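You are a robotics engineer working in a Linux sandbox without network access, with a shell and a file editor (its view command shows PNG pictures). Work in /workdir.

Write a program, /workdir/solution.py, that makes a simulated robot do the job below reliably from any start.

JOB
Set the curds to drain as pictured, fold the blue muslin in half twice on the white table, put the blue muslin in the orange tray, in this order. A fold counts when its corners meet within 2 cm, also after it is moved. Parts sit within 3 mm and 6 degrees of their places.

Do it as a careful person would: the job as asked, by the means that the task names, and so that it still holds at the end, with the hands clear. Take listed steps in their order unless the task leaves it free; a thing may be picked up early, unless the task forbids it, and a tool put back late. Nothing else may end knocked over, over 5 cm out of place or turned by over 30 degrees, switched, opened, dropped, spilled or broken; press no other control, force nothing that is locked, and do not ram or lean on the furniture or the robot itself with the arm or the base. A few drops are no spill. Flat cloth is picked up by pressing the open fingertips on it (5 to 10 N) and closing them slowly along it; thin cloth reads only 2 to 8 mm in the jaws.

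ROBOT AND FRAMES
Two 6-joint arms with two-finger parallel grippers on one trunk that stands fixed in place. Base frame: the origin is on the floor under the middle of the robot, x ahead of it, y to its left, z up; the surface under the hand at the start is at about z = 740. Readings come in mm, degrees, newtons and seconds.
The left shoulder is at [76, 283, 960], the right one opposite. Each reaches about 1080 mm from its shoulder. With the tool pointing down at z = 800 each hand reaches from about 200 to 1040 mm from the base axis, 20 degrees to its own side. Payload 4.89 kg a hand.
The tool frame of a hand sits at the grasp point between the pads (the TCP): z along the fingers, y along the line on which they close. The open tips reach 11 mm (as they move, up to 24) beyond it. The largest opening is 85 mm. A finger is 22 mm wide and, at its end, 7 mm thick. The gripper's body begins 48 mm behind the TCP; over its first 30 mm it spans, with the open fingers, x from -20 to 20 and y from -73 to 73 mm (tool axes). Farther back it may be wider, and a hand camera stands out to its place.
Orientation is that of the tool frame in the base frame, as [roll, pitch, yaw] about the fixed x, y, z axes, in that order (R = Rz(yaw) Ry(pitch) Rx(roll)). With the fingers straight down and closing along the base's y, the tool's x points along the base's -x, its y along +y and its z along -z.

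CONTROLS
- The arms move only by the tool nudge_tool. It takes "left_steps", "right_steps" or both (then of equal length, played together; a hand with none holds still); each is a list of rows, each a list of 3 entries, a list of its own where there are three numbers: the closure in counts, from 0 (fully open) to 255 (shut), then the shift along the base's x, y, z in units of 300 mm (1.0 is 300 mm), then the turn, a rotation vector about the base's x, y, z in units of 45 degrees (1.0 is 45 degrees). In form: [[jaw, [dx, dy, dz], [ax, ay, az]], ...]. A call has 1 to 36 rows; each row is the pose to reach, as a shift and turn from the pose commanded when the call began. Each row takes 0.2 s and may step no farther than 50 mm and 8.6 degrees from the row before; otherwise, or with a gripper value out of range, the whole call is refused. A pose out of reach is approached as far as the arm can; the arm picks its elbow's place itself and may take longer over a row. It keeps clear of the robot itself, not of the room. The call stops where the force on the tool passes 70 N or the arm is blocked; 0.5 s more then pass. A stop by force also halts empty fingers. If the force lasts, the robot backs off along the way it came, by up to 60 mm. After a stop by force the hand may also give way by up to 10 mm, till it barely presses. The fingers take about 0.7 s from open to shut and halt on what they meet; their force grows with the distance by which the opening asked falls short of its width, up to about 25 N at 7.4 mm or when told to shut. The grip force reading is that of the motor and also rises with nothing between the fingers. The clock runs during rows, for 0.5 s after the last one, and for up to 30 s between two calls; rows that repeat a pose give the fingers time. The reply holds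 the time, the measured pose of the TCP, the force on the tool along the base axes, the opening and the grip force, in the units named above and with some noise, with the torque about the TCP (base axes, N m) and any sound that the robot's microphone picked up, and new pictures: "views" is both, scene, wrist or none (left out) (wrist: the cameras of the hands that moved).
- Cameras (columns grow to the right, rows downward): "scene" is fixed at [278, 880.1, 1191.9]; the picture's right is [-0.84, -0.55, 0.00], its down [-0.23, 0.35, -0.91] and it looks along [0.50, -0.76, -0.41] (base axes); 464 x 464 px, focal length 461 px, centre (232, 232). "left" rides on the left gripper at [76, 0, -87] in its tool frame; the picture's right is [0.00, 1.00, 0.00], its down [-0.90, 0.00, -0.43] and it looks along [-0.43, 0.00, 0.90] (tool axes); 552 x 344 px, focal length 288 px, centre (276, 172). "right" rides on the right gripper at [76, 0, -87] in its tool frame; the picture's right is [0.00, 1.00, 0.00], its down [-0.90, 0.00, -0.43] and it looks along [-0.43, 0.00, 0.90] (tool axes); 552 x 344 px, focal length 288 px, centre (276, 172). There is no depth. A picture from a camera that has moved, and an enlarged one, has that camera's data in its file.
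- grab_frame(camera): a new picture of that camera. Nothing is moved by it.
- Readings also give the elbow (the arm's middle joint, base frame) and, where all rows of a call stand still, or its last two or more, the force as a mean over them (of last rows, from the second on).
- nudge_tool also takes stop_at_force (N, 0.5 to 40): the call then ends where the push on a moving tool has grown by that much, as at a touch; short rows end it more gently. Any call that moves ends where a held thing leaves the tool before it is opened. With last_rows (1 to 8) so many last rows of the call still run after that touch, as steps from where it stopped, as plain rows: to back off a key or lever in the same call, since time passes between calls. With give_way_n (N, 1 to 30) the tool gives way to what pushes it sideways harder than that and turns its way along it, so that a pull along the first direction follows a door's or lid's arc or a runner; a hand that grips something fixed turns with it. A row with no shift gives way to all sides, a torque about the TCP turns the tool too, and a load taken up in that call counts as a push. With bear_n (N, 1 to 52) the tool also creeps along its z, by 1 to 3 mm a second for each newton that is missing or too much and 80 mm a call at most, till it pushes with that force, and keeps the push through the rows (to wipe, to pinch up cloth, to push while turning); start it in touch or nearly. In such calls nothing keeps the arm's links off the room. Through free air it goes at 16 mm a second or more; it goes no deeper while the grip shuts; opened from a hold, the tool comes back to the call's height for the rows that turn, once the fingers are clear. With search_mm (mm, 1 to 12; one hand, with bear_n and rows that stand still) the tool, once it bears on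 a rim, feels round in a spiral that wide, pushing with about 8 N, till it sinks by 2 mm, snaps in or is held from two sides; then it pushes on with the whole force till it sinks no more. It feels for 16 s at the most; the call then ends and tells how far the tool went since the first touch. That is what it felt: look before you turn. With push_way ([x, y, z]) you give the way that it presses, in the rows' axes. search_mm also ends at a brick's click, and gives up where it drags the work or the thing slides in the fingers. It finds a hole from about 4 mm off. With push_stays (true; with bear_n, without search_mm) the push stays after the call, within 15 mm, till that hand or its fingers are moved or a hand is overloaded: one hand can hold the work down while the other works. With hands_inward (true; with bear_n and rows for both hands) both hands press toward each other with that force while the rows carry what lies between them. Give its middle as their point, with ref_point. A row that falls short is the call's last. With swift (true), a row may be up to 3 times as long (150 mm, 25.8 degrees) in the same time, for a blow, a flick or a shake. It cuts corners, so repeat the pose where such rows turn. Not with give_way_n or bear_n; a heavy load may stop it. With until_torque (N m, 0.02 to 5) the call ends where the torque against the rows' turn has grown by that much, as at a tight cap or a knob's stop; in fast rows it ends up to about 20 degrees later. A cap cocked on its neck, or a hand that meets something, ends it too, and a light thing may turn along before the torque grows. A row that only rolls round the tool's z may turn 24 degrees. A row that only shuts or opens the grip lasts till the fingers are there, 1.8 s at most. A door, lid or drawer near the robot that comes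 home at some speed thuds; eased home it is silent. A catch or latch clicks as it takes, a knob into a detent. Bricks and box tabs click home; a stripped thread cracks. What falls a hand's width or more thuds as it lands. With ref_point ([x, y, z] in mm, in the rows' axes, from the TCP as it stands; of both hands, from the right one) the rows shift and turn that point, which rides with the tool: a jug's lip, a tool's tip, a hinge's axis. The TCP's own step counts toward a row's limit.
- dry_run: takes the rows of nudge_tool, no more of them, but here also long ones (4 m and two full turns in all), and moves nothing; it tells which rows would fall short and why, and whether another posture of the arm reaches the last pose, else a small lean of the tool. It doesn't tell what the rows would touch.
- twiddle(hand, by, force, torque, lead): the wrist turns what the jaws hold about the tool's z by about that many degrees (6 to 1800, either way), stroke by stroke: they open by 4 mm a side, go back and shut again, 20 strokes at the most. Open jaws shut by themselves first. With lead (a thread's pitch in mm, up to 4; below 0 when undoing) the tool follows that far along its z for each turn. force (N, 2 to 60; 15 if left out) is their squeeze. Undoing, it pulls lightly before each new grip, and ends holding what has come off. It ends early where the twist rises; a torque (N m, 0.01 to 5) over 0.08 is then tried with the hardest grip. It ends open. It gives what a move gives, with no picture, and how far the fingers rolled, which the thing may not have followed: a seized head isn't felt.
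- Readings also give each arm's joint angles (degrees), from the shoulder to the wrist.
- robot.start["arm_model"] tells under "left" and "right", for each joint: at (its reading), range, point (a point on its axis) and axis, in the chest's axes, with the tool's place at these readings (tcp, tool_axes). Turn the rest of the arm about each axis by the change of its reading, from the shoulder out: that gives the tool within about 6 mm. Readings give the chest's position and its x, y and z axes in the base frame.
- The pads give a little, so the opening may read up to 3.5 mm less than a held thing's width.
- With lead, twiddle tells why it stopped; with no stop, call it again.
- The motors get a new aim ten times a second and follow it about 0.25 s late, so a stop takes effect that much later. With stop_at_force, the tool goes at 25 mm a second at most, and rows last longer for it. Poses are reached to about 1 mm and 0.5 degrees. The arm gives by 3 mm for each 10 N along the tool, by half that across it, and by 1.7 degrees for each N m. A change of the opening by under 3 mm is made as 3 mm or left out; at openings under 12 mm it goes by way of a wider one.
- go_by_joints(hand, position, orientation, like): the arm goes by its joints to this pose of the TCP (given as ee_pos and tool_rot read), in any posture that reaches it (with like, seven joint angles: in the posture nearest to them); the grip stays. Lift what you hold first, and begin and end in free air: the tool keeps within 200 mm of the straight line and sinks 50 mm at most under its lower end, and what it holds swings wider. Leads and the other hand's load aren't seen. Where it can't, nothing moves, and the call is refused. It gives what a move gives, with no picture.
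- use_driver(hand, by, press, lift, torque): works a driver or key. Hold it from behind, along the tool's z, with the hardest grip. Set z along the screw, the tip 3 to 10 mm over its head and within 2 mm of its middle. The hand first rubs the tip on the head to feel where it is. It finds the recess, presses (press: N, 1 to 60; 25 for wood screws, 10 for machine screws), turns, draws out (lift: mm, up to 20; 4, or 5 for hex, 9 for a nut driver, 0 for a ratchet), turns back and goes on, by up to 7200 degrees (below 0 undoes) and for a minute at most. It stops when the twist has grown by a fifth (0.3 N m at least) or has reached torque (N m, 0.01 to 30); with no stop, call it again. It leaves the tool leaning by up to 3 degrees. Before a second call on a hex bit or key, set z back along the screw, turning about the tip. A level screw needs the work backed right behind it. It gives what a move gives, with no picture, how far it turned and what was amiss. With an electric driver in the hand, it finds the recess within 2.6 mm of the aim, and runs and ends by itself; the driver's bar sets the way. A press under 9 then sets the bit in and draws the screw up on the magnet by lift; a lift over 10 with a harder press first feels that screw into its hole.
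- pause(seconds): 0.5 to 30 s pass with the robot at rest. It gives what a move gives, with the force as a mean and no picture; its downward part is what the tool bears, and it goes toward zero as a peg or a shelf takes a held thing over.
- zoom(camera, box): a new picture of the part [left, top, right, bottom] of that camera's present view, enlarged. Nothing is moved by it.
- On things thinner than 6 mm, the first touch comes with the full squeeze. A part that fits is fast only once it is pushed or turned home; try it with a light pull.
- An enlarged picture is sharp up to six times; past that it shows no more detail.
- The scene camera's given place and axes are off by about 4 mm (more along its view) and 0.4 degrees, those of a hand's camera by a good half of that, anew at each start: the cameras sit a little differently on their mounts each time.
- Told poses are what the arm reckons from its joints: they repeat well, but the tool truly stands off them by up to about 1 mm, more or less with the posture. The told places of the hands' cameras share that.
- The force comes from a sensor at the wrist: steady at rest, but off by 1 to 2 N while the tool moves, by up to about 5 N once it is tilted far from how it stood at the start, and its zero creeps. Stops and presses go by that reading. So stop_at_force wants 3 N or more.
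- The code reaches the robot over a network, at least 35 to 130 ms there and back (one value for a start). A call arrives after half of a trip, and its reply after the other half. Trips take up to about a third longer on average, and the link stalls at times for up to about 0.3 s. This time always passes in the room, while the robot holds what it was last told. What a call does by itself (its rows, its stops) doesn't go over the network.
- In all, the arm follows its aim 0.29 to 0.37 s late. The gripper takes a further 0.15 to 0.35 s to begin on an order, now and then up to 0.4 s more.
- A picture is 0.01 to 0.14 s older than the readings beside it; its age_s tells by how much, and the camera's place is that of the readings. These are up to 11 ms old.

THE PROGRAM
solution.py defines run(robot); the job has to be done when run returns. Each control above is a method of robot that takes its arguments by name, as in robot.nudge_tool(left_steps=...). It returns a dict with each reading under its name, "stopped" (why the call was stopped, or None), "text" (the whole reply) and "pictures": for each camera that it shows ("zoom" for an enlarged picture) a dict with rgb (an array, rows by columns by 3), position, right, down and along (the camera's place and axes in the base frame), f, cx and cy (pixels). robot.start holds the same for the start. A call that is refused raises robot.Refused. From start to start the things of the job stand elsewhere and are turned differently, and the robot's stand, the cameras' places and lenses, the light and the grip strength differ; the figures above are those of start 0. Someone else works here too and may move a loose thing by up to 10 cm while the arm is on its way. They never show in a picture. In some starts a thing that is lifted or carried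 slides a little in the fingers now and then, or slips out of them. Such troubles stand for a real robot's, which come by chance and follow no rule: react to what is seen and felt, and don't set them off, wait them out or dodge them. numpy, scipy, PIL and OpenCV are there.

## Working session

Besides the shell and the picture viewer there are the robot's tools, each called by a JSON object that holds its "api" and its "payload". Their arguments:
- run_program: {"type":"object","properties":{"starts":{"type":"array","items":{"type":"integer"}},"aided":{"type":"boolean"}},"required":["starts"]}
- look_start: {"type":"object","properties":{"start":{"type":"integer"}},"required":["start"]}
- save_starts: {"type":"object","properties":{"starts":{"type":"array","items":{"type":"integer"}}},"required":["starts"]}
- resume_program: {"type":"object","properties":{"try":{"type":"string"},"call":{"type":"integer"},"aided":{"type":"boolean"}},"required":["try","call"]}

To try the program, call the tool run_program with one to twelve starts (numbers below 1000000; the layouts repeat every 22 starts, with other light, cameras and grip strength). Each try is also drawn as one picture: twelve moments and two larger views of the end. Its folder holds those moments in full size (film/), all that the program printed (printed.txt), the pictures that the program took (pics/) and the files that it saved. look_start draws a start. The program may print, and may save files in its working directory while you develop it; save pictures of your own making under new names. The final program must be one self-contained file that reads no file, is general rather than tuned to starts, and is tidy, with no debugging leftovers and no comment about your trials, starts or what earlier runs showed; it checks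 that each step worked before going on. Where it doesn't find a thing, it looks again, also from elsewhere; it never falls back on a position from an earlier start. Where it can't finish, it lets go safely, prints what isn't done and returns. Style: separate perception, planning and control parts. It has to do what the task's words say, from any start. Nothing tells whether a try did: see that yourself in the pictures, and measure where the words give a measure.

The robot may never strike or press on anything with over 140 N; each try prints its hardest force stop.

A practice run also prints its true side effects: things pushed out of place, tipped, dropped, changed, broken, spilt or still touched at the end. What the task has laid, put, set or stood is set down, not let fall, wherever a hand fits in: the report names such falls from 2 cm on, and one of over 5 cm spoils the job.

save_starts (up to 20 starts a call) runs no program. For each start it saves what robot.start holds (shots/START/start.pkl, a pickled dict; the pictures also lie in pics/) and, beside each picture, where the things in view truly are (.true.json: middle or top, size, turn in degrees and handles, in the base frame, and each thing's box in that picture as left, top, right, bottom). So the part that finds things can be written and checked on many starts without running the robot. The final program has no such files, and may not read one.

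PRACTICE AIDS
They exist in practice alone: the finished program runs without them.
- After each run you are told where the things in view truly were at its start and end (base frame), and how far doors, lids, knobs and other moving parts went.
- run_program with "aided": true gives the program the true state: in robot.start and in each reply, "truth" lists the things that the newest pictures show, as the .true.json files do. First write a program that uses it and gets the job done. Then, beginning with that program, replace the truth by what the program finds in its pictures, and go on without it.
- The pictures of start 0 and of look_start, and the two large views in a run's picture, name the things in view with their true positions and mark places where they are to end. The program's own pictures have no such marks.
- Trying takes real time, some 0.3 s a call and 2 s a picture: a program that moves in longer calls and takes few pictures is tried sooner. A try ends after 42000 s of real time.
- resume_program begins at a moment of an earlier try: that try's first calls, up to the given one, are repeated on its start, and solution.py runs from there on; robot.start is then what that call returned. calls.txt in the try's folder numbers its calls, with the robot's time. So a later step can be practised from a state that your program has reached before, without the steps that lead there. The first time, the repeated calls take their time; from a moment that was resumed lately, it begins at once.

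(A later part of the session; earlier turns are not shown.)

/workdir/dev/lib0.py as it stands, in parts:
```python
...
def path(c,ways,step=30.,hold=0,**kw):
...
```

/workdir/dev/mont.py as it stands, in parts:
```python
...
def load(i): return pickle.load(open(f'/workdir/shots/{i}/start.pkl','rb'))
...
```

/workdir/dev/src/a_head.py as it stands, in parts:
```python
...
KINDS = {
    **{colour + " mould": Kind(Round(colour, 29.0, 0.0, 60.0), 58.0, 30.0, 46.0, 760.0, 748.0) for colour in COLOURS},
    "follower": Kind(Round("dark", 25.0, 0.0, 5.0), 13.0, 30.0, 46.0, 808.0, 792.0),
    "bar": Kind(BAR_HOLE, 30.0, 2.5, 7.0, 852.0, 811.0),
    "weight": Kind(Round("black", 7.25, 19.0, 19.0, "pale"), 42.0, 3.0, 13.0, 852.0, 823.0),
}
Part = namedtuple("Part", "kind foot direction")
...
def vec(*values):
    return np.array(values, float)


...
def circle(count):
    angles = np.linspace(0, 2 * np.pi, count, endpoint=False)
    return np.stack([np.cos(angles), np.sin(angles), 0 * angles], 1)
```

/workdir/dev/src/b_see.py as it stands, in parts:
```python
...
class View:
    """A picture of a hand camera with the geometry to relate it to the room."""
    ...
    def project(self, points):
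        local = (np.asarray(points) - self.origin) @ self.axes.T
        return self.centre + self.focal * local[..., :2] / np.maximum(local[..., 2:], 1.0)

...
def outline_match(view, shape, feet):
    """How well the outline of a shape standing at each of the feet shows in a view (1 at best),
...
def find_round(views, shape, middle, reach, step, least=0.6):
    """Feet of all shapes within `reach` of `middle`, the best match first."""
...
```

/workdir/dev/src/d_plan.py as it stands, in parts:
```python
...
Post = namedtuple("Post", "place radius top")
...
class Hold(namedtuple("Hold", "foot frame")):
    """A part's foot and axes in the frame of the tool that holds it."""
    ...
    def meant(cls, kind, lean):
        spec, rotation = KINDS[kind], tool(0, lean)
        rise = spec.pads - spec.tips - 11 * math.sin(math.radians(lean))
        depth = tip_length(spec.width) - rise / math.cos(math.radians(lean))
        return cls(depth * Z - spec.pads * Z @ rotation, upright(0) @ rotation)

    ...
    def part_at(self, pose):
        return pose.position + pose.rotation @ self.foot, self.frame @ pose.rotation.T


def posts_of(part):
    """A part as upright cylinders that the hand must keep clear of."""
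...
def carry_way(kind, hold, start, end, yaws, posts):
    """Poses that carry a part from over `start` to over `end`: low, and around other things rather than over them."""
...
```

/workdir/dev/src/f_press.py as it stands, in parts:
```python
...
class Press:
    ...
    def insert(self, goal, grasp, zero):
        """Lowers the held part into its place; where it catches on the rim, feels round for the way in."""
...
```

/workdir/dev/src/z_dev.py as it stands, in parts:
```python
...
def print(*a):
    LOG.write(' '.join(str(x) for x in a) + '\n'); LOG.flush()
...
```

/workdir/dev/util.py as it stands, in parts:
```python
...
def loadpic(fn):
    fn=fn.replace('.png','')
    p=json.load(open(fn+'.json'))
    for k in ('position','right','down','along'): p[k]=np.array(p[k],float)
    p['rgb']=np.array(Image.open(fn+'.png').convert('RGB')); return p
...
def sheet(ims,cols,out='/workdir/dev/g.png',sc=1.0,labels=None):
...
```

```bash
cd /workdir && ls runs/019_start1 runs/019_start1/pics | head -30; grep -n "PART\|HELD\|DEPTH\|Trying" runs/019_start1/log.txt | head -12; echo; awk '/PART.*yellow/{f=1} f{print; n++} n>22{exit}' runs/019_start1/log.txt | cut -c1-220; echo; awk '/PART.*yellow/{f=1} f{print; n++} n>18{exit}' runs/019_start6/log.txt | cut -c1-220
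```

```text
runs/019_start1:
calls.txt
film
film.png
log.txt
pics
printed.txt
rec.pkl
solution.py

runs/019_start1/pics:
000_left.json
000_left.png
000_right.json
000_right.png
000_scene.json
000_scene.png
002_left.json
002_left.png
005_left.json
005_left.png
008_left.json
008_left.png
010_left.json
010_left.png
011_zoom.json
011_zoom.png
012_zoom.json
012_zoom.png
013_zoom.json
11:PART Part(kind='green mould', foot=array([849.2, 197.8, 740. ]), direction=0.0) Grasp(pick_yaw=np.float64(0.0), place_yaw=np.float64(0.0), lean=np.float64(0.0))
17:HELD green mould [ 0.5 -0.7  0. ] 0.55
21:HELD green mould [ 1.6 -1.1  0.1] 0.52
26:DEPTH green mould -0.4
32:PART Part(kind='yellow mould', foot=array([941.6, 202.2, 740. ]), direction=0.0) Grasp(pick_yaw=np.float64(0.0), place_yaw=np.float64(0.0), lean=np.float64(3.0))
37:HELD yellow mould [ 0.6 -1.3  0. ] 0.5
41:HELD yellow mould [-6.  -8.8 -1.6] 0.25
46:DEPTH yellow mould 9.6
50:HELD yellow mould [  2.6 -18.9   1.5] 0.35
55:DEPTH yellow mould -7.8
60:Trying again: the yellow mould does not show in its place
66:Trying again: no yellow mould is in sight

PART Part(kind='yellow mould', foot=array([941.6, 202.2, 740. ]), direction=0.0) Grasp(pick_yaw=np.float64(0.0), place_yaw=np.float64(0.0), lean=np.float64(3.0))
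#41 53.7 left [940.8, 201.8, 825.4] [-179.9, 3.1, -180.0] F [-0.4, 0.0, -0.2] w 69.9 0.1  
#42 55.8 left [941.7, 202.1, 790.6] [179.6, 3.0, 180.0] F [-0.2, 0.0, -0.7] w 69.9 0.1  
#43 57.4 left [941.7, 202.1, 790.8] [179.7, 3.0, -180.0] F [-0.5, 0.2, -0.1] w 57.1 24.6  
KEEP 3 held yellow mould
HELD yellow mould [ 0.6 -1.3  0. ] 0.5
#46 63.9 left [844.8, 105.4, 828.3] [-180.0, 3.5, -179.9] F [1.1, 1.3, 3.4] w 56.0 28.2  
   T yellow curd mould [869, 106, 800] -98.0 tilt 56
KEEP 4 held yellow mould
HELD yellow mould [-6.  -8.8 -1.6] 0.25
#49 65.7 left [844.1, 104.5, 817.1] [-179.7, 2.9, 179.5] F [0.5, -1.1, 2.3] w 56.0 27.4  
   T yellow curd mould [871, 104, 793] -96.0 tilt 69
#50 68.0 left [843.8, 105.1, 807.9] [-180.0, 2.9, 179.9] F [0.3, -0.7, 0.4] w 56.0 27.3 stopped in row 9 (left hand): the force on the tool changed  
   T yellow curd mould [872, 105, 789] -93.0 tilt 81
DEPTH yellow mould 9.6
#51 69.1 left [843.3, 105.4, 823.7] [179.9, 2.7, 179.9] F [-0.2, 0.5, -1.5] w 56.0 27.3  
   T yellow curd mould [871, 105, 805] -93.0 tilt 81
KEEP 5 held yellow mould
HELD yellow mould [  2.6 -18.9   1.5] 0.35
#54 70.7 left [842.6, 105.3, 835.0] [179.9, 2.7, 179.9] F [-0.1, -0.3, -1.3] w 56.0 27.3  
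   T yellow curd mould [870, 105, 816] -93.0 tilt 81
#55 74.1 left [841.9, 105.0, 808.2] [179.9, 3.1, -179.6] F [0.4, -0.1, -1.3] w 56.0 27.1  
   T yellow curd mould [869, 105, 790] -92.0 tilt 81

PART Part(kind='yellow mould', foot=array([949.6, 183.7, 740. ]), direction=0.0) Grasp(pick_yaw=np.float64(0.0), place_yaw=np.float64(0.0), lean=np.float64(6.0))
#41 53.6 left [949.0, 183.6, 825.9] [-179.9, 6.0, 179.9] F [0.2, -0.2, 0.4] w 70.5 0.0  
#42 55.7 left [948.8, 183.6, 790.9] [-179.9, 6.0, 179.9] F [0.3, 0.1, 0.5] w 70.5 0.2  
#43 57.2 left [948.7, 183.6, 791.0] [-179.9, 6.0, -179.6] F [0.2, 0.3, 0.8] w 56.8 26.8  
KEEP 3 held yellow mould
HELD yellow mould [ 1.7 -1.4  0.3] 0.56
#46 63.2 left [846.6, 131.8, 830.4] [178.6, 6.9, -180.0] F [0.0, 0.4, 0.8] w 46.0 0.3 stopped in row 22 (left hand): the held thing left the tool; 
   T yellow curd mould [871, 144, 789] -87.0 tilt 45
#47 64.5 left [846.7, 132.2, 829.2] [178.7, 6.9, -180.0] F [0.1, 0.3, 0.1] w 65.9 0.0  
   T yellow curd mould [859, 199, 770] -67.0 tilt 0
#48 66.2 left [821.6, 132.1, 939.4] [178.8, 6.6, 180.0] F [0.5, 0.0, -0.6] w 85.1 0.2  
Trying again: stopped in row 22 (left hand): the held thing left the tool; the commanded pose is now the measured one
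#49 67.3 left [819.1, 105.0, 909.9] [179.9, 12.0, -179.9] F [0.4, -0.1, 0.3] w 85.1 0.2  
#51 69.5 left [827.0, 123.5, 909.5] [-179.7, 12.4, 134.9] F [-0.4, -0.7, -0.1] w 85.1 0.1  
#53 71.9 left [778.8, 399.9, 1034.7] [179.9, -0.3, 90.0] F [0.6, -0.3, -0.4] w 85.1 0.0  
#55 73.6 left [780.9, 229.9, 1035.3] [179.8, 0.0, 90.0] F [-0.3, 0.6, 0.0] w 85.1 0.0  
#57 79.4 left [779.8, 250.2, 1035.0] [-179.9, 0.1, -89.8] F [-0.2, -0.3, 0.3] w 85.1 0.1  
#59 86.6 left [859.8, 199.8, 914.7] [179.9, 0.0, -180.0] F [-0.3, 0.5, 0.2] w 85.1 0.1  
PART Part(kind='yellow mould', foot=array([859.2, 199.2, 740. ]), direction=0.0) Grasp(pick_yaw=np.float64(0.0), place_yaw=np.float64(0.0), lean=np.float64(0.0))
```

```bash
cd /workdir && cat dev/lib1.py; cat dev/e11.py; cat dev/lib0.py
```

```text
import cv2
def back(pic,uv,z):
    uv=np.asarray(uv,float); P=np.asarray(pic['position'])
    d=np.asarray(pic['along'])+((uv[...,0:1]-pic['cx'])*np.asarray(pic['right'])+(uv[...,1:2]-pic['cy'])*np.asarray(pic['down']))/pic['f']
    return P+d*((z-P[2])/d[...,2:3])
def outline(pic,z=744):
    im=pic['rgb'].astype(float); m=((im[...,2]-im[...,0])/(im.sum(2)+20)>0.09).astype(np.uint8)
    cs,_=cv2.findContours(cv2.morphologyEx(m,cv2.MORPH_OPEN,np.ones((3,3))),cv2.RETR_EXTERNAL,cv2.CHAIN_APPROX_NONE)
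    return back(pic,max(cs,key=cv2.contourArea)[:,0]+0.5,z)
def pinch(c,hs,F=7):
    path(c,{h:[(None,None,None)] for h in hs},hold=4,bear_n=F)
    for k in range(3):
        w=max(c.r[h+'_grip_width'] for h in hs)
        n=max(2,int(round(w/3.4)))
        for h in hs: c.jaw[h]=jaw(c.r[h+'_grip_width'])
        a={h+'_steps':c.rows(h,[(None,None,255)],n=[n]) for h in hs}
        c.r=c.robot.nudge_tool(**{k:v+[v[-1]] for k,v in a.items()},bear_n=F)
        for h in hs: c.say(h)
        if not c.r['stopped']: break
class Two:
    def __init__(s,c,L,R,yaws,W=35,F=7):
        s.c=c; s.yaws=yaws; d=L-R; s.a0=math.degrees(math.atan2(d[1],d[0]))-90
        Q={h:tool_rot(s.a0+y) for h,y in zip(('left','right'),yaws)}
        P={'left':V3(L[0],L[1],764),'right':V3(R[0],R[1],764)}
        path(c,{h:[(P[h]+[0,0,130],Q[h],jaw(W)),(P[h]+[0,0,45],Q[h]),(P[h]+[0,0,12],Q[h]),(P[h]+[0,0,4],Q[h])] for h in P},45,hold=1)
        pinch(c,list(P),F)
        pl,pr=c.pose('left')[0],c.pose('right')[0]; s.m=(pl+pr)/2; s.m[2]=740; s.half=np.linalg.norm(pl-pr)/2-1; s.u=X
    def go(s,seq,j=None,**kw):
        out={}
        for h,sg,y in (('left',1,s.yaws[0]),('right',-1,s.yaws[1])):
            out[h]=[]
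            for p,a,l in seq:
                T=rot(np.cross(Z,s.u),l)@tool_rot(a+y)
                out[h].append(reach(h,V3(*p)+sg*s.half*rot(Z,a)@Y,T,8)+(j,))
        return path(s.c,out,**kw)
    def lift(s,**kw):
        s.go([(s.m+[0,0,30],s.a0,0),(s.m+[0,0,160],s.a0,0)],step=18,hold=2,**kw)
    def release(s,e,a,lean,how):
        u=s.u
        s.go([(e,a,lean)],jaw(30),hold=1)
        if how=='sweep':
            f=e.copy(); f[2]=747; s.go([(f+u*8,a,lean),(f+u*48,a,lean),(f+u*55+[0,0,20],a,lean),(f+u*55+[0,0,110],a,0)],step=25)
        else: s.go([(e+u*20+[0,0,26],a,lean),(e+u*20+[0,0,106],a,0)],step=40)
def fold1(c,side,lean,how,shift=0):
    t=Two(c,V3(832.5+2.5+shift*side,33.5-12,0),V3(830+shift*side,-269+12,0),(-90,-90)); t.lift()
    t.u=u=Y*side; s=V3(764,-120,740)-u*100
    t.go([(t.m+(s-t.m)*k+[0,0,160],t.a0+(90-t.a0)*k,0) for k in np.arange(1,7)/6],step=22,hold=1)
    t.go([(s+u*d+[0,0,h],90,l*lean) for d,h,l in ((15,135,0),(45,118,0),(85,85,0.2),(130,45,0.6),(165,12,1))],step=20)
    t.release(s+u*165+[0,0,12],90,lean,how)
    r=path(c,{'left':[((700,0,960),tool_rot(-40),0),((770,-70,1000),tool_rot(-90))],'right':[((850,-260,930),tool_rot(30)),((770,-290,930),tool_rot(90))]},45,views='wrist')
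    return outline(r['pictures']['left'])
def tray(c):
    t=[q for q in c.robot.start['truth'] if q['name']=='cloth tray'][0]; return V3(*t['top']),t['yaw']
def tpose(p,z,ang,off=90,lean=0):
    return reach('right',V3(p[0],p[1],z),rot(np.cross(Z,rot(Z,ang)@X),lean)@tool_rot(ang+off))
def finish(c,p,a,off=90,lean=0,W=34):
    T,_=tray(c); u=rot(Z,a)@X
    path(c,{'right':[(None,None,jaw(W))]},hold=1)
    path(c,{'right':[tpose(p+u*6,790,a,off,lean),tpose(p,830,a,off),tpose(T+[0,0,0],960,-90)+(0,)]},40,views='wrist')
    szoom(c,T,140)
def cp(tip,lean,roll,j=None,az=0):
    Q=rot(Z,az)@rot(Y,-lean)@tool_rot(roll); return (V3(*tip)-24*Q[:,2],Q,j)
def fold1e(c,over=30):
    t=Two(c,V3(831.5,33.5-12,0),V3(828.5,-269+12,0),(90,90)); t.lift()
    t.u=u=X; E=V3(605-over+139,-112,740); S=V3(562,-112,740)
    t.go([(S+[0,0,160],0,0),(S+[0,0,60],0,0),(S+u*40+[0,0,40],0,0),(E-u*40+[0,0,25],0,0),(E+[0,0,12],0,0)],step=25)
    t.go([(E+[0,0,12],0,0)],jaw(30),hold=1)
    t.go([(E+[8,0,12],0,0),(E+[45,0,12],0,0),(E+[50,0,30],0,0),(E+[20,0,140],0,0)],step=30)
    r=path(c,{'left':[((660,60,960),tool_rot(40),0),((640,20,930),tool_rot(0))],'right':[((640,-330,930),tool_rot(90)),cp((545,-250,860),40,90,jaw(40))]},45,views='wrist')
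    return outline(r['pictures']['left'],743)
def clampA(c,r,lean):
    C=corners(r); yA=min(C[0,1],C[3,1]); tip=V3(602,yA-12,741)
    path(c,{'right':[cp(tip+[-50,0,40],lean,90),cp(tip+[-48,0,-2],lean,90),cp(tip-[0,0,1],lean,90)]},40,hold=1)
    path(c,{'right':[cp(tip,lean,90,255)]},hold=2); return tip
def pinchB(c,O,W,inset,gap):
    n=O[(O[:,1]>-10)&(O[:,1]<20)]; xc=n[:,0].max(); n=O[(np.abs(O[:,0]-(xc-inset))<10)]; ye=n[:,1].max(); print('crease corner',xc,ye)
    L=V3(xc-inset,ye+gap-W/2,764)
    path(c,{'left':[(L+[0,0,100],tool_rot(0),jaw(W)),(L+[0,0,14],None),(L+[0,0,4],None)]},45,hold=1)
    path(c,{'left':[(None,None,None)]},hold=4,bear_n=7)
    n=int(W/3.4); rows=[[int(jaw(W)+(255-jaw(W))*k/n),[0,-(W/2-2)*min(1,max(0,(k-1.0)/n))/300,0],[0,0,0]] for k in range(1,n+1)]
    rows+=[[255,[0,-(W/2-2)/300,0],[0,0,0]]]; c.jaw['left']=255
    c.r=c.robot.nudge_tool(left_steps=rows,bear_n=7); c.say('left'); cloth(c.r)
    if c.r['stopped']: path(c,{'left':[(None,None,255)]},hold=2,bear_n=7)
    return c.pose('left')[0]-[0,0,24],ye
def fold2e(c,O,first,W,inset,gap,pitch,sweep,lean=60,apex=.75):
    r=szoom(c,[660,-110,750],200); C=corners(r); A=(C[0]+C[3])/2; B=(C[1]+C[2])/2
    if first=='clamp': tip=clampA(c,r,lean); L,ye=pinchB(c,O,W,inset,gap)
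    else:
        L,ye=pinchB(c,O,W,inset,gap); r=szoom(c,[660,A[1],760],130); C=corners(r); A=(C[0]+C[3])/2; tip=clampA(c,r,lean)
    ys=(A[1]+B[1])/2
    end=V3(tip[0]+B[0]-A[0],B[1]+(A[1]-tip[1]),752)
    def arc(P,E,th,k):
        l=(P[1]-E[1])/2; s=(1-math.cos(th)*(1-0.1*math.sin(th)))/2
        return P+(E-P)*s+Z*(k*l*math.sin(th))
    LE=V3(L[0]+B[0]-A[0],2*ys-L[1]+6,754)
    def lp(p,t=180): return reach('left',p,rot(X,pitch*max(0,(t-60)/120))@tool_rot(0),12)
    ths=[15,35,60,90,115,140,160,172,180]
    path(c,{'right':[cp(arc(tip,end,math.radians(t),apex),lean,np.interp(t,[0,50,110,165,180],[90,25,-25,-85,-90])) for t in ths],'left':[lp(arc(L,LE,math.radians(t),apex),t) for t in ths]},22,hold=1); szoom(c,[660,B[1]+60,760],130)
    path(c,{'left':[(None,None,jaw(30))]},hold=1)
    if sweep: path(c,{'left':[lp(LE+[0,-10,-5]),lp(LE+[0,-sweep,-5]),lp(LE+[0,-sweep,50],0),((640,-180,930),tool_rot(0),0)]},25)
    else: path(c,{'left':[lp(LE+[0,-15,25]),lp(LE+[0,-15,60],0),((640,-180,930),tool_rot(0),0)]},35)
    path(c,{'right':[cp(end,lean,-90,jaw(16))]},hold=1)
    path(c,{'right':[cp(end+[-15,0,-2],lean,-90),cp(end+[-45,0,-4],lean,-90),cp(end+[-50,0,-10],lean,-90,jaw(45))]},25)
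    path(c,{'left':[((600,-200,930),tool_rot(0),0)]},45,views='wrist'); r=szoom(c,[660,B[1]+60,750],130)
    path(c,{'left':[((600,200,1000),tool_rot(0))]},45)
    return r,lean
def carry(c,r,lean,az):
    C=corners(r); tip=V3(602-11*math.sin(math.radians(az)),C[:,1].max()+9+18*math.tan(math.radians(az))*0.3,741); d=rot(Z,az)@X
    path(c,{'right':[cp(tip-d*45-[0,0,2],lean,-90,jaw(45),az),cp(tip-[0,0,1],lean,-90,None,az)]},30,hold=1)
    path(c,{'right':[cp(tip,lean,-90,255,az)]},hold=2); szoom(c,tip,110)
    g=V3(1,1,0)/math.sqrt(2)
    path(c,{'right':[cp(tip+g*s+[0,0,h],l,-90,None,az) for s,h,l in ((0,20,lean*.85),(15,80,lean*.5),(50,160,lean*.2),(90,225,0))]},25); szoom(c,tip+g*90+[0,0,120],170)
    T,yaw=tray(c); a=pick(-110,yaw,45); u=rot(Z,a)@X; off=90-(45-az)*0.6
    path(c,{'right':[tpose(T-u*115,965,a,off)]},25,hold=2)
    path(c,{'right':[tpose(T-u*105,925,a,off),tpose(T-u*35,860,a,off),tpose(T+u*40,795,a,off),tpose(T+u*85,756,a,off)]},22)
    finish(c,T+u*85,a,off)
def pick(a,yaw,base): return min([yaw+base+90*k for k in range(-4,5)],key=lambda b:abs(b-a))
def run(robot):
    c = Ctl(robot); V=which(robot)
    first,W,inset,gap,pitch,sweep,az={0:('clamp',34,16,3,0,40,0),1:('pinch',34,16,3,0,0,20),2:('clamp',34,24,3,0,0,20),3:('clamp',28,14,3,0,35,20),4:('pinch',40,16,4,-15,0,0),10:('clamp',34,12,5,15,40,30)}[V]
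    O=fold1e(c)
    r,lean=fold2e(c,O,first,W,inset,gap,pitch,sweep)
    carry(c,r,lean,az)
import math, pickle
import numpy as np
from scipy.spatial.transform import Rotation as Rot
LOG=open('log.txt','w')
def print(*a):
    LOG.write(' '.join(str(x) for x in a)+'\n'); LOG.flush()
DOWN = np.diag([-1.0, 1.0, -1.0])
def tool_rot(yaw=0.0, lean=0.0):
    return (Rot.from_euler('z', yaw, degrees=True) * Rot.from_euler('y', -lean, degrees=True)).as_matrix() @ DOWN
class Ctl:
    def __init__(s, robot):
        s.robot = robot; s.r = robot.start; s.jaw = {h: int(np.clip(round((85-s.r[h+'_grip_width'])*3),0,255)) for h in ('left','right')}
    def pose(s, h):
        return np.array(s.r[h+'_ee_pos'], float), Rot.from_euler('xyz', s.r[h+'_tool_rot'], degrees=True).as_matrix()
    def rows(s, h, way, step=40.0, n=None):
        p0, R0 = s.pose(h); out = []; pa, Ra = p0, R0
        for k,w in enumerate(way):
            pb = np.array(w[0], float) if w[0] is not None else pa; Rb = w[1] if len(w)>1 and w[1] is not None else Ra
            rv = Rot.from_matrix(Rb @ Ra.T).as_rotvec()
            m = n[k] if n else max(1, math.ceil(np.linalg.norm(pb-pa)/step), math.ceil(np.degrees(np.linalg.norm(rv))/7.5))
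            ja = s.jaw[h]; jb = w[2] if len(w)>2 and w[2] is not None else ja
            for i in range(1, m+1):
                t = i/m
                R = Rot.from_rotvec(rv*t).as_matrix() @ Ra
                out.append([int(round(ja+(jb-ja)*t)), ((pa+(pb-pa)*t-p0)/300).tolist(), (Rot.from_matrix(R@R0.T).as_rotvec(degrees=True)/45).tolist()])
            s.jaw[h]=jb
            pa, Ra = pb, Rb
        return out
    def go(s, h, *way, step=40.0, n=None, hold=0, **kw):
        rows = s.rows(h, way, step, n); rows += [rows[-1]]*hold
        s.r = s.robot.nudge_tool(**{h+'_steps': rows}, **kw)
        s.say(h); return s.r
    def go2(s, L, R, n, hold=0, **kw):
        a = s.rows('left', L, n=n); b = s.rows('right', R, n=n)
        s.r = s.robot.nudge_tool(left_steps=a+[a[-1]]*hold, right_steps=b+[b[-1]]*hold, **kw)
        s.say('left'); s.say('right'); return s.r
    def say(s,h):
        r=s.r
        print(r['time'], h, r[h+'_ee_pos'], r[h+'_tool_rot'], 'F', r[h+'_force'], 'w', r[h+'_grip_width'], r[h+'_grasp_force'], (r['stopped'] or '')[:40], r.get('sound',''))
    def grip(s, h, jaw, n=3, **kw):
        s.jaw[h]=jaw
        s.r = s.robot.nudge_tool(**{h+'_steps': [[jaw,[0,0,0],[0,0,0]]]*n}, **kw); s.say(h); return s.r
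def project(pic, P):
    d = np.asarray(P, float) - np.asarray(pic['position'])
    z = d @ np.asarray(pic['along'])
    return np.stack([pic['cx'] + pic['f']*(d@np.asarray(pic['right']))/z, pic['cy'] + pic['f']*(d@np.asarray(pic['down']))/z], -1)
def truth(r, name):
    return [t for t in r['truth'] if t['name']==name]
def jaw(w): return int(np.clip(round((85.1-w)*3.0),0,255))
def szoom(c, P, half=200):
    pic=c.robot.start['pictures']['scene'] if 'scene' in c.robot.start['pictures'] else c.robot.grab_frame(camera='scene')['pictures']['scene']
    u,v=project(pic,P); w=half*pic['f']/np.linalg.norm(np.array(P)-pic['position']); w=max(w,39)
    u=np.clip(u,w,464-w); v=np.clip(v,w,464-w)
    r=c.robot.zoom(camera='scene', box=[int(u-w),int(v-w),int(u+w),int(v+w)])
    cloth(r); return r
def cloth(r):
    for t in r.get('truth',[]):
        if t['name']=='blue muslin': print('   CLOTH', [[int(x) for x in q] for q in t['own_corners']], t['top_z'], t['lies_open'], {k:v for k,v in t.items() if k not in ('name','centre','corners','own_corners','top_z','lies_open','box')})
STARTS={(606,349):0,(642,390):1,(623,270):2,(690,405):3,(687,326):4,(560,331):5,(376,645):6,(515,328):7,(675,423):8,(369,643):9,(652,351):10,(619,328):11}
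def which(robot):
    p=robot.start['left_ee_pos']; return STARTS.get((int(p[0]),int(p[1])))
def rot(axis,deg): return Rot.from_rotvec(np.array(axis,float)*deg,degrees=True).as_matrix()
X,Y,Z=np.eye(3)
def spare(h,p,R):
    s=1 if h=='left' else -1
    c=np.asarray(p)-242.1*R[:,2]-[60,420*s,960]
    th=math.atan2(c[1],c[0])+s*math.asin(134/math.hypot(c[0],c[1]))
    a=np.array([-math.sin(th),math.cos(th),0]); u=np.cross(R[:,2],a); u/=np.linalg.norm(u)
    w=c-100*u; w=w-a*(w@a)
    return 817-np.linalg.norm(w)
def reach(h,tip,R,margin=14,depth=24):
    s=1 if h=='left' else -1
    d=np.array([tip[0]-60,tip[1]-420*s,0.]); d/=np.linalg.norm(d)
    for l in np.arange(0,45,1.0):
        Q=rot(np.cross(d,Z),l)@R
        if spare(h,tip-depth*Q[:,2],Q)>margin: break
    return (tip-depth*Q[:,2],Q)
def path(c,ways,step=30.,hold=0,**kw):
    hs=list(ways); K=len(ways[hs[0]]); n=[1]*K
    for h in hs:
        pa,Ra=c.pose(h)
        for k,w in enumerate(ways[h]):
            pb=pa if w[0] is None else np.array(w[0],float); Rb=Ra if w[1] is None else w[1]
            n[k]=max(n[k],math.ceil(np.linalg.norm(pb-pa)/step-0.05),math.ceil(np.degrees(Rot.from_matrix(Rb@Ra.T).magnitude())/8)); pa,Ra=pb,Rb
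    if sum(n)+hold>36 and K>1:
        path(c,{h:ways[h][:K//2] for h in hs},step); return path(c,{h:ways[h][K//2:] for h in hs},step,hold,**kw)
    args={}
    for h in hs:
        a=c.rows(h,ways[h],n=n); args[h+'_steps']=a+[a[-1]]*hold
    c.r=c.robot.nudge_tool(**args,**kw)
    for h in hs: c.say(h)
    if c.r['stopped']: print(c.r['stopped'])
    for h in hs:
        if ways[h][-1][0] is not None and np.linalg.norm(c.pose(h)[0]-ways[h][-1][0])>8 and not kw.get('stop_at_force'):
            print('SHORT',h,c.r[h+'_joint angles'],[l for l in c.r['text'].split('\n') if not l.startswith(('left_','right_','time','chest','truth'))][:3]); raise SystemExit
    cloth(c.r); return c.r
def corners(r): return np.array(truth(r,'blue muslin')[0]['own_corners'])
V3=lambda *a: np.array(a,float)
```

View /workdir/start0/pics/000_scene.png

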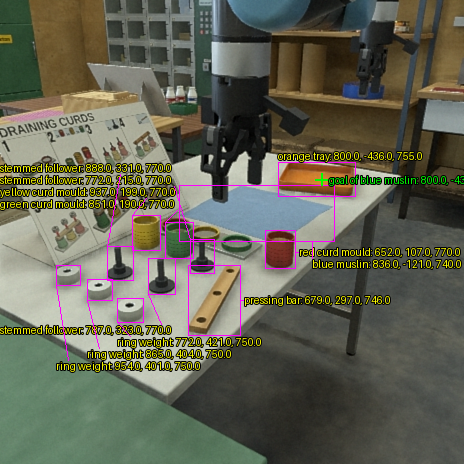

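```bash
cd /workdir && sed -n 44,47p runs/019_start6/calls.txt | cut -c1-1800; cat runs/019_start6/printed.txt | head; python3 - <<'E'
import json
for s in (1,6):
    import glob
    f=glob.glob(f'shots/{s}/pics/*scene*.true.json')[0]
    T=json.load(open(f)); T=T if isinstance(T,list) else T.get('things',T)
    print(s,[(t['name'][:14],[int(x) for x in t.get('centre',t.get('top',[]))]) for t in T])
E
```

```text
44 57.3 s grab_frame
45 57.4 s zoom
46 63.2 s nudge_tool
47 64.5 s nudge_tool
1 [('green curd mou', [849, 198, 770]), ('stemmed follow', [720, 286, 770]), ('ring weight', [759, 383, 750]), ('yellow curd mo', [942, 202, 770]), ('stemmed follow', [790, 273, 770]), ('ring weight', [845, 362, 750]), ('red curd mould', [758, 185, 770]), ('stemmed follow', [916, 291, 770]), ('ring weight', [954, 367, 750]), ('pressing bar', [657, 266, 746]), ('blue muslin', [836, -121, 740]), ('white table', [950, -70, 740]), ('cloth tray', [919, -432, 744])]
6 [('green curd mou', [840, 195, 770]), ('stemmed follow', [778, 302, 770]), ('ring weight', [783, 402, 750]), ('yellow curd mo', [949, 184, 770]), ('stemmed follow', [878, 339, 770]), ('ring weight', [867, 416, 750]), ('red curd mould', [761, 195, 770]), ('stemmed follow', [938, 259, 770]), ('ring weight', [962, 377, 750]), ('pressing bar', [661, 225, 746]), ('blue muslin', [836, -121, 740]), ('white table', [950, -70, 740]), ('cloth tray', [820, -440, 744]), ('mustard portio', [600, 765, 752])]
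```

View /workdir/runs/019_start6/film.png

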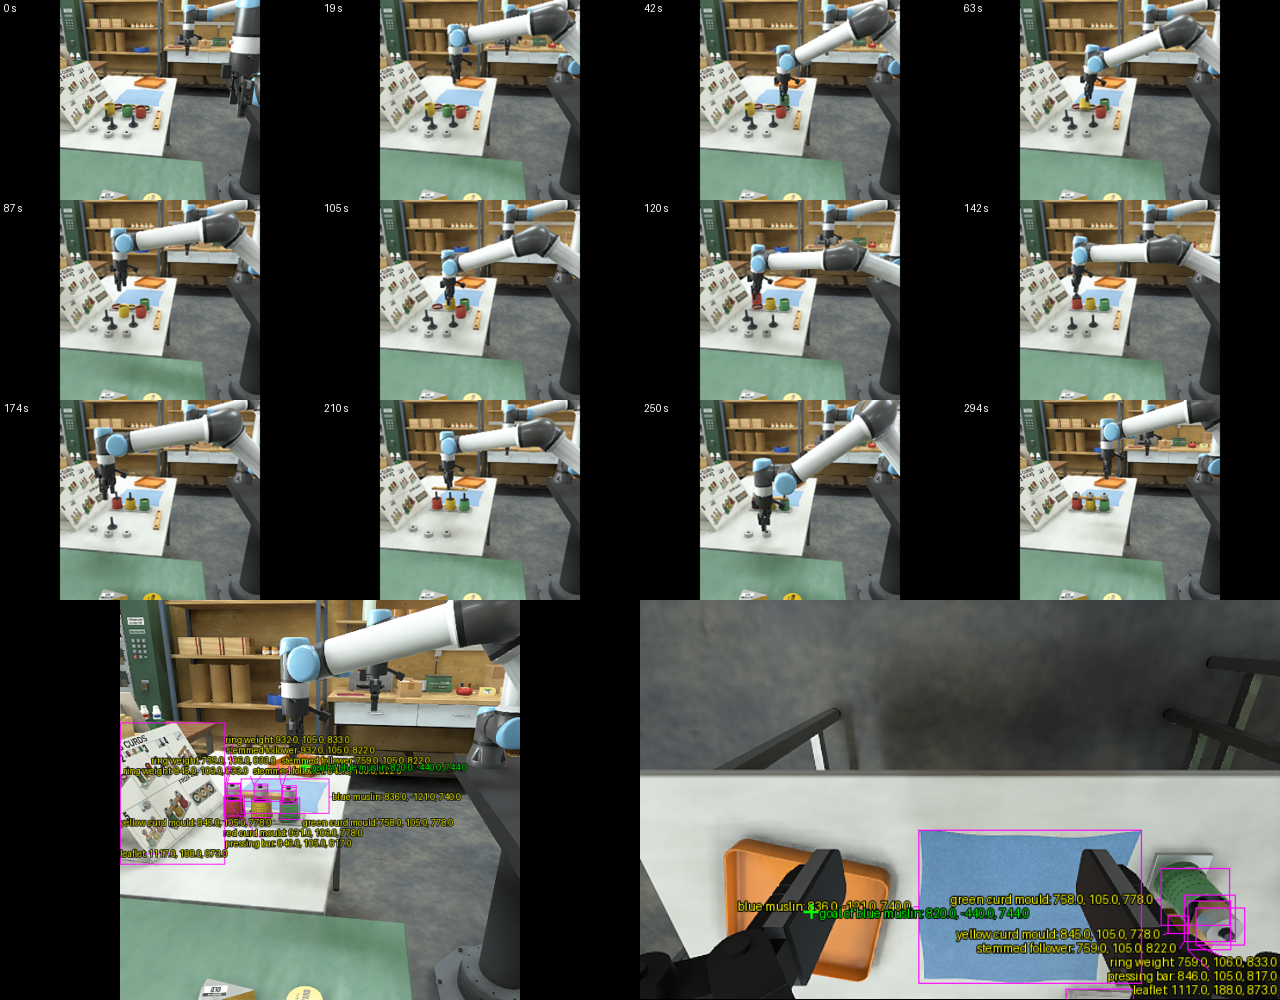

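```bash
cd /workdir && cat > dev/b1.py <<'E'
import glob
for f in sorted(glob.glob('/workdir/dev/src/[a-x]_*.py')): exec(open(f).read())
np.set_printoptions(precision=1,suppress=True,linewidth=200)
for foot,lean,others in (((941.6,202.2),3,[('red mould',758,185),('follower',916,291),('follower',790,273)]),((949.6,183.7),6,[('red mould',761,195),('follower',938,259),('follower',878,339)])):
    posts=[Post(vec(x,105,740),34.,760) for x in (759,845,931)]+posts_of(Part('green mould',vec(759,105,748),0))
    for k,x,y in others: posts+=posts_of(Part(k,vec(x,y,740),0))
    h=Hold.meant('yellow mould',lean)
    way=carry_way('yellow mould',h,vec(*foot,740),vec(845,105,776),(0,0),posts)
    print(np.array([h.part_at(p)[0] for p in way]).T)
E
python3 dev/b1.py
```

```text
[[941.6 937.6 933.5 929.5 925.5 921.5 917.4 913.4 909.4 905.4 901.4 897.3 893.3 889.3 885.2 881.2 877.2 873.2 869.1 865.1 861.1 857.1 853.  849.  845. ]
 [202.2 202.9 203.3 203.2 202.7 201.7 200.4 198.6 196.5 193.9 190.9 187.4 183.6 179.3 174.7 169.6 164.1 158.1 151.8 145.  137.9 130.3 122.3 113.8 105. ]
 [758.  758.  758.  758.  758.  758.  758.  758.  758.  758.  758.  758.  758.  760.1 772.  772.  772.  772.  772.  772.  772.  772.  772.  776.  776. ]]
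[[949.6 945.2 940.9 936.5 932.2 927.8 923.4 919.1 914.7 910.4 906.  901.7 897.3 892.9 888.6 884.2 879.9 875.5 871.1 866.8 862.4 858.1 853.7 849.4 845. ]
 [183.7 185.2 186.3 187.  187.2 187.1 186.5 185.5 184.1 182.3 180.1 177.4 174.3 170.9 167.  162.6 157.9 152.7 147.2 141.2 134.8 128.  120.7 113.1 105. ]
 [758.  758.  758.  758.  758.  758.  758.  758.  758.  758.  758.  758.  764.  772.  772.  772.  772.  772.  772.  772.  772.  772.  772.  776.  776. ]]
```

```bash
cd /workdir && cat > dev/b2.py <<'E'
import re,sys,glob
for d in sorted(glob.glob('runs/%s_start*'%sys.argv[1]),key=lambda s:int(s.split('start')[1])):
    out=[];n=0;first=None
    for l in open(d+'/log.txt'):
        if l.startswith('PART'): n+=1; first=None
        m=re.match(r'HELD (.*) \[(.*)\] (.*)',l)
        if m:
            v=[float(x) for x in m.group(2).split()]
            if first is None: first=v
            else:
                dz=v[1]-first[1]
                if abs(dz)>1.6 or abs(v[2]-first[2])>4: out.append('%d:%s dz%.0f t%.0f m%s'%(n,m.group(1)[:8],dz,v[2]-first[2],m.group(3)))
        if l.startswith('Trying'): out.append('%d:<%s>'%(n,l[14:60].strip()))
    print(d[5:],' | '.join(out)[:600])
E
python3 dev/b2.py 019; python3 dev/b2.py 018; grep -B3 -A4 "left the tool" runs/019_start0/log.txt | cut -c1-200 | head -40
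```

```text
019_start0 5:<stopped in row 16 (left hand): the held thing> | 11:weight dz-3 t-1 m0.26 | 11:weight dz-2 t-6 m0.35
019_start1 2:yellow m dz-8 t-2 m0.25 | 2:yellow m dz-18 t2 m0.35 | 2:<the yellow mould does not show in its place> | 2:<no yellow mould is in sight> | 2:<no yellow mould is in sight> | 2:<no yellow mould is in sight> | 2:<no yellow mould is in sight> | 2:<no yellow mould is in sight>
019_start2 2:<the yellow mould is not in the fingers>
019_start3 2:<the yellow mould is not in the fingers>
019_start4 5:follower dz5 t2 m0.36 | 10:weight dz-2 t-1 m0.49
019_start6 2:<stopped in row 22 (left hand): the held thing>
019_start7 6:<the follower is not in the fingers>
019_start8 4:<the follower is not in the fingers>
019_start9 5:<the follower is not in the fingers> | 7:follower dz-3 t1 m0.32
019_start11 
019_start13 2:<no red mould is in sight> | 2:<no red mould is in sight> | 5:<the follower is not in the fingers>
019_start15 5:<the follower is not in the fingers> | 6:<no follower is in sight> | 6:<no follower is in sight> | 6:<no follower is in sight> | 6:<no follower is in sight> | 6:<no follower is in sight> | 6:<no follower is in sight>
018_start0 
018_start3 
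018_start5 
018_start6 
018_start7 
018_start8 
018_start9 
018_start13 
   T stemmed follower [787, 322, 770] -85.0 tilt 0
KEEP 12 held follower
HELD follower [-0.6 -0.2 -0.1] 0.69
#94 124.6 left [822.3, 160.7, 874.9] [-179.7, -0.1, -179.9] F [-0.7, 0.8, 0.5] w 3.5 0.0 stopped in row 16 (left hand): the held thing left the tool; 
   T stemmed follower [824, 173, 770] -81.0 tilt 0
#95 126.0 left [822.3, 160.7, 875.1] [-179.6, 0.0, -179.9] F [-0.4, 1.0, 0.5] w 20.9 0.1  
#96 128.3 left [796.9, 161.0, 984.7] [-179.7, 0.0, -179.9] F [-0.4, 0.7, 0.2] w 85.1 0.0  
Trying again: stopped in row 16 (left hand): the held thing left the tool; the commanded pose is now the measured one
#97 129.6 left [817.3, 104.1, 959.4] [179.8, 11.9, 180.0] F [-0.2, 0.0, -0.7] w 85.1 0.0  
#99 131.7 left [825.3, 124.7, 958.7] [-179.9, 12.0, 135.0] F [-1.1, 0.1, 0.0] w 85.1 0.0  
#101 134.0 left [780.2, 400.9, 1035.2] [-179.8, 0.1, 90.0] F [-0.6, -0.1, 0.6] w 85.1 0.0  
#103 135.7 left [780.2, 229.0, 1034.7] [-180.0, 0.0, 90.0] F [-0.1, 0.1, 0.4] w 85.1 0.1  
```

```bash
cd /workdir && grep -n "Trying\|RINGS\|PART\|   T " runs/019_start15/log.txt | cut -c1-150 | sed -n 1,40p | grep -v "T .*mould" ; grep -n "RINGS\|Trying" runs/019_start13/log.txt | cut -c1-250; ls runs/019_start15/pics | grep png | tail -22 | tr '\n' ' '
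```

```text
4:   T leaflet [1143, 171, 873] -101.0 tilt 0
10:RINGS {'green': array([758.5, 105.3, 740. ]), 'yellow': array([844.5, 105.3, 740. ]), 'red': array([930.5, 105.3, 740. ])} [ 1.1 -1.6 -1.4  0.3 -0.
69:PART Part(kind='follower', foot=array([931.7, 280.7, 740. ]), direction=0.0) Grasp(pick_yaw=np.float64(0.0), place_yaw=np.float64(0.0), lean=np.flo
73:   T stemmed follower [932, 281, 770] -93.0 tilt 0
77:   T stemmed follower [930, 105, 854] -93.0 tilt 1
81:   T stemmed follower [931, 106, 846] -93.0 tilt 0
84:   T stemmed follower [931, 105, 822] -93.0 tilt 0
90:PART Part(kind='follower', foot=array([847.4, 296. , 740. ]), direction=0.0) Grasp(pick_yaw=np.float64(0.0), place_yaw=np.float64(0.0), lean=np.flo
92:   T stemmed follower [812, 257, 770] -84.0 tilt 0
94:   T stemmed follower [794, 237, 770] -84.0 tilt 0
98:Trying again: the follower is not in the fingers
105:PART Part(kind='follower', foot=array([794.1, 237.8, 740. ]), direction=0.0) Grasp(pick_yaw=np.float64(0.0), place_yaw=np.float64(0.0), lean=np.fl
109:   T stemmed follower [794, 238, 770] -84.0 tilt 0
113:   T stemmed follower [844, 106, 853] -84.0 tilt 1
117:   T stemmed follower [844, 105, 844] -84.0 tilt 1
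119:   T stemmed follower [844, 105, 822] -84.0 tilt 0
124:Trying again: no follower is in sight
130:Trying again: no follower is in sight
139:Trying again: no follower is in sight
148:Trying again: no follower is in sight
157:Trying again: no follower is in sight
166:Trying again: no follower is in sight
9:RINGS {'green': array([759.9, 104.8, 740. ]), 'yellow': array([845.9, 104.8, 740. ]), 'red': array([931.9, 104.7, 740. ])} [ 1.6  0.2  0.4 -0.4  0.1  0.  -0.4] 9
49:Trying again: no red mould is in sight
55:Trying again: no red mould is in sight
113:Trying again: the follower is not in the fingers
197_left.png 199_left.png 201_left.png 204_left.png 206_left.png 208_left.png 211_left.png 213_left.png 215_left.png 217_left.png 219_left.png 221_left.png 224_left.png 226_left.png 228_left.png 230_left.png 233_left.png 235_left.png 237_left.png 239_left.png 241_left.png 243_left.png 
```

```bash
cd /workdir && cat > dev/b3.py <<'E'
import glob,sys
sys.path.insert(0,'/workdir/dev'); from util import loadpic,sheet
for f in sorted(glob.glob('/workdir/dev/src/[a-x]_*.py')): exec(open(f).read())
np.set_printoptions(precision=2,suppress=True,linewidth=200)
ims=[]
for run,ns,mount,kind,foot in (('019_start15',(233,235,237,239,241,243),[1.1,-1.6,-1.4,0.3,0,0,0],'follower',(772,344)),('019_start13',(2,5,8),[1.6,.2,.4,-.4,.1,0,-.4],'red mould',(677,89))):
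    fs=sorted(glob.glob(f'/workdir/runs/{run}/pics/*_left.png'))
    fs=[f'/workdir/runs/{run}/pics/{n:03d}_left.png' for n in ns] if run.endswith('15') else fs[1:4]
    for f in fs:
        v=View(loadpic(f),85,np.array(mount)); ft=vec(*foot,740)
        print(f[-14:],outline_match(v,KINDS[kind].outline,ft[None]),find_round([v],KINDS[kind].outline,ft,10,1.5,0.1)[:1])
        im=v.rgb.astype(np.uint8).copy(); p=v.project(ft).astype(int); cv2.circle(im,tuple(map(int,p)),36,(255,0,255),1); ims.append(im)
sheet(ims,3,sc=0.8)
E
python3 dev/b3.py
```

```text
s/233_left.png (array([0.66]), array([1.])) [(array([771., 343., 740.]), np.float64(0.7347783978071614))]
s/235_left.png (array([0.87]), array([0.44])) [(array([774., 337., 740.]), np.float64(0.12495654897259917))]
s/237_left.png (array([0.72]), array([1.])) [(array([772.5, 344.5, 740. ]), np.float64(0.6381011929666717))]
s/239_left.png (array([0.2]), array([1.])) [(array([774., 349., 740.]), np.float64(0.4292306791651824))]
s/241_left.png (array([0.84]), array([1.])) [(array([772.5, 343. , 740. ]), np.float64(0.7158266807804865))]
s/243_left.png (array([0.]), array([0.])) []
s/002_left.png (array([0.54]), array([0.94])) [(array([677.5,  91. , 740. ]), np.float64(0.5297551169629992))]
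s/005_left.png (array([0.85]), array([0.69])) [(array([679. ,  89.5, 740. ]), np.float64(0.5583117400417924))]
s/008_left.png (array([0.]), array([0.])) []
```

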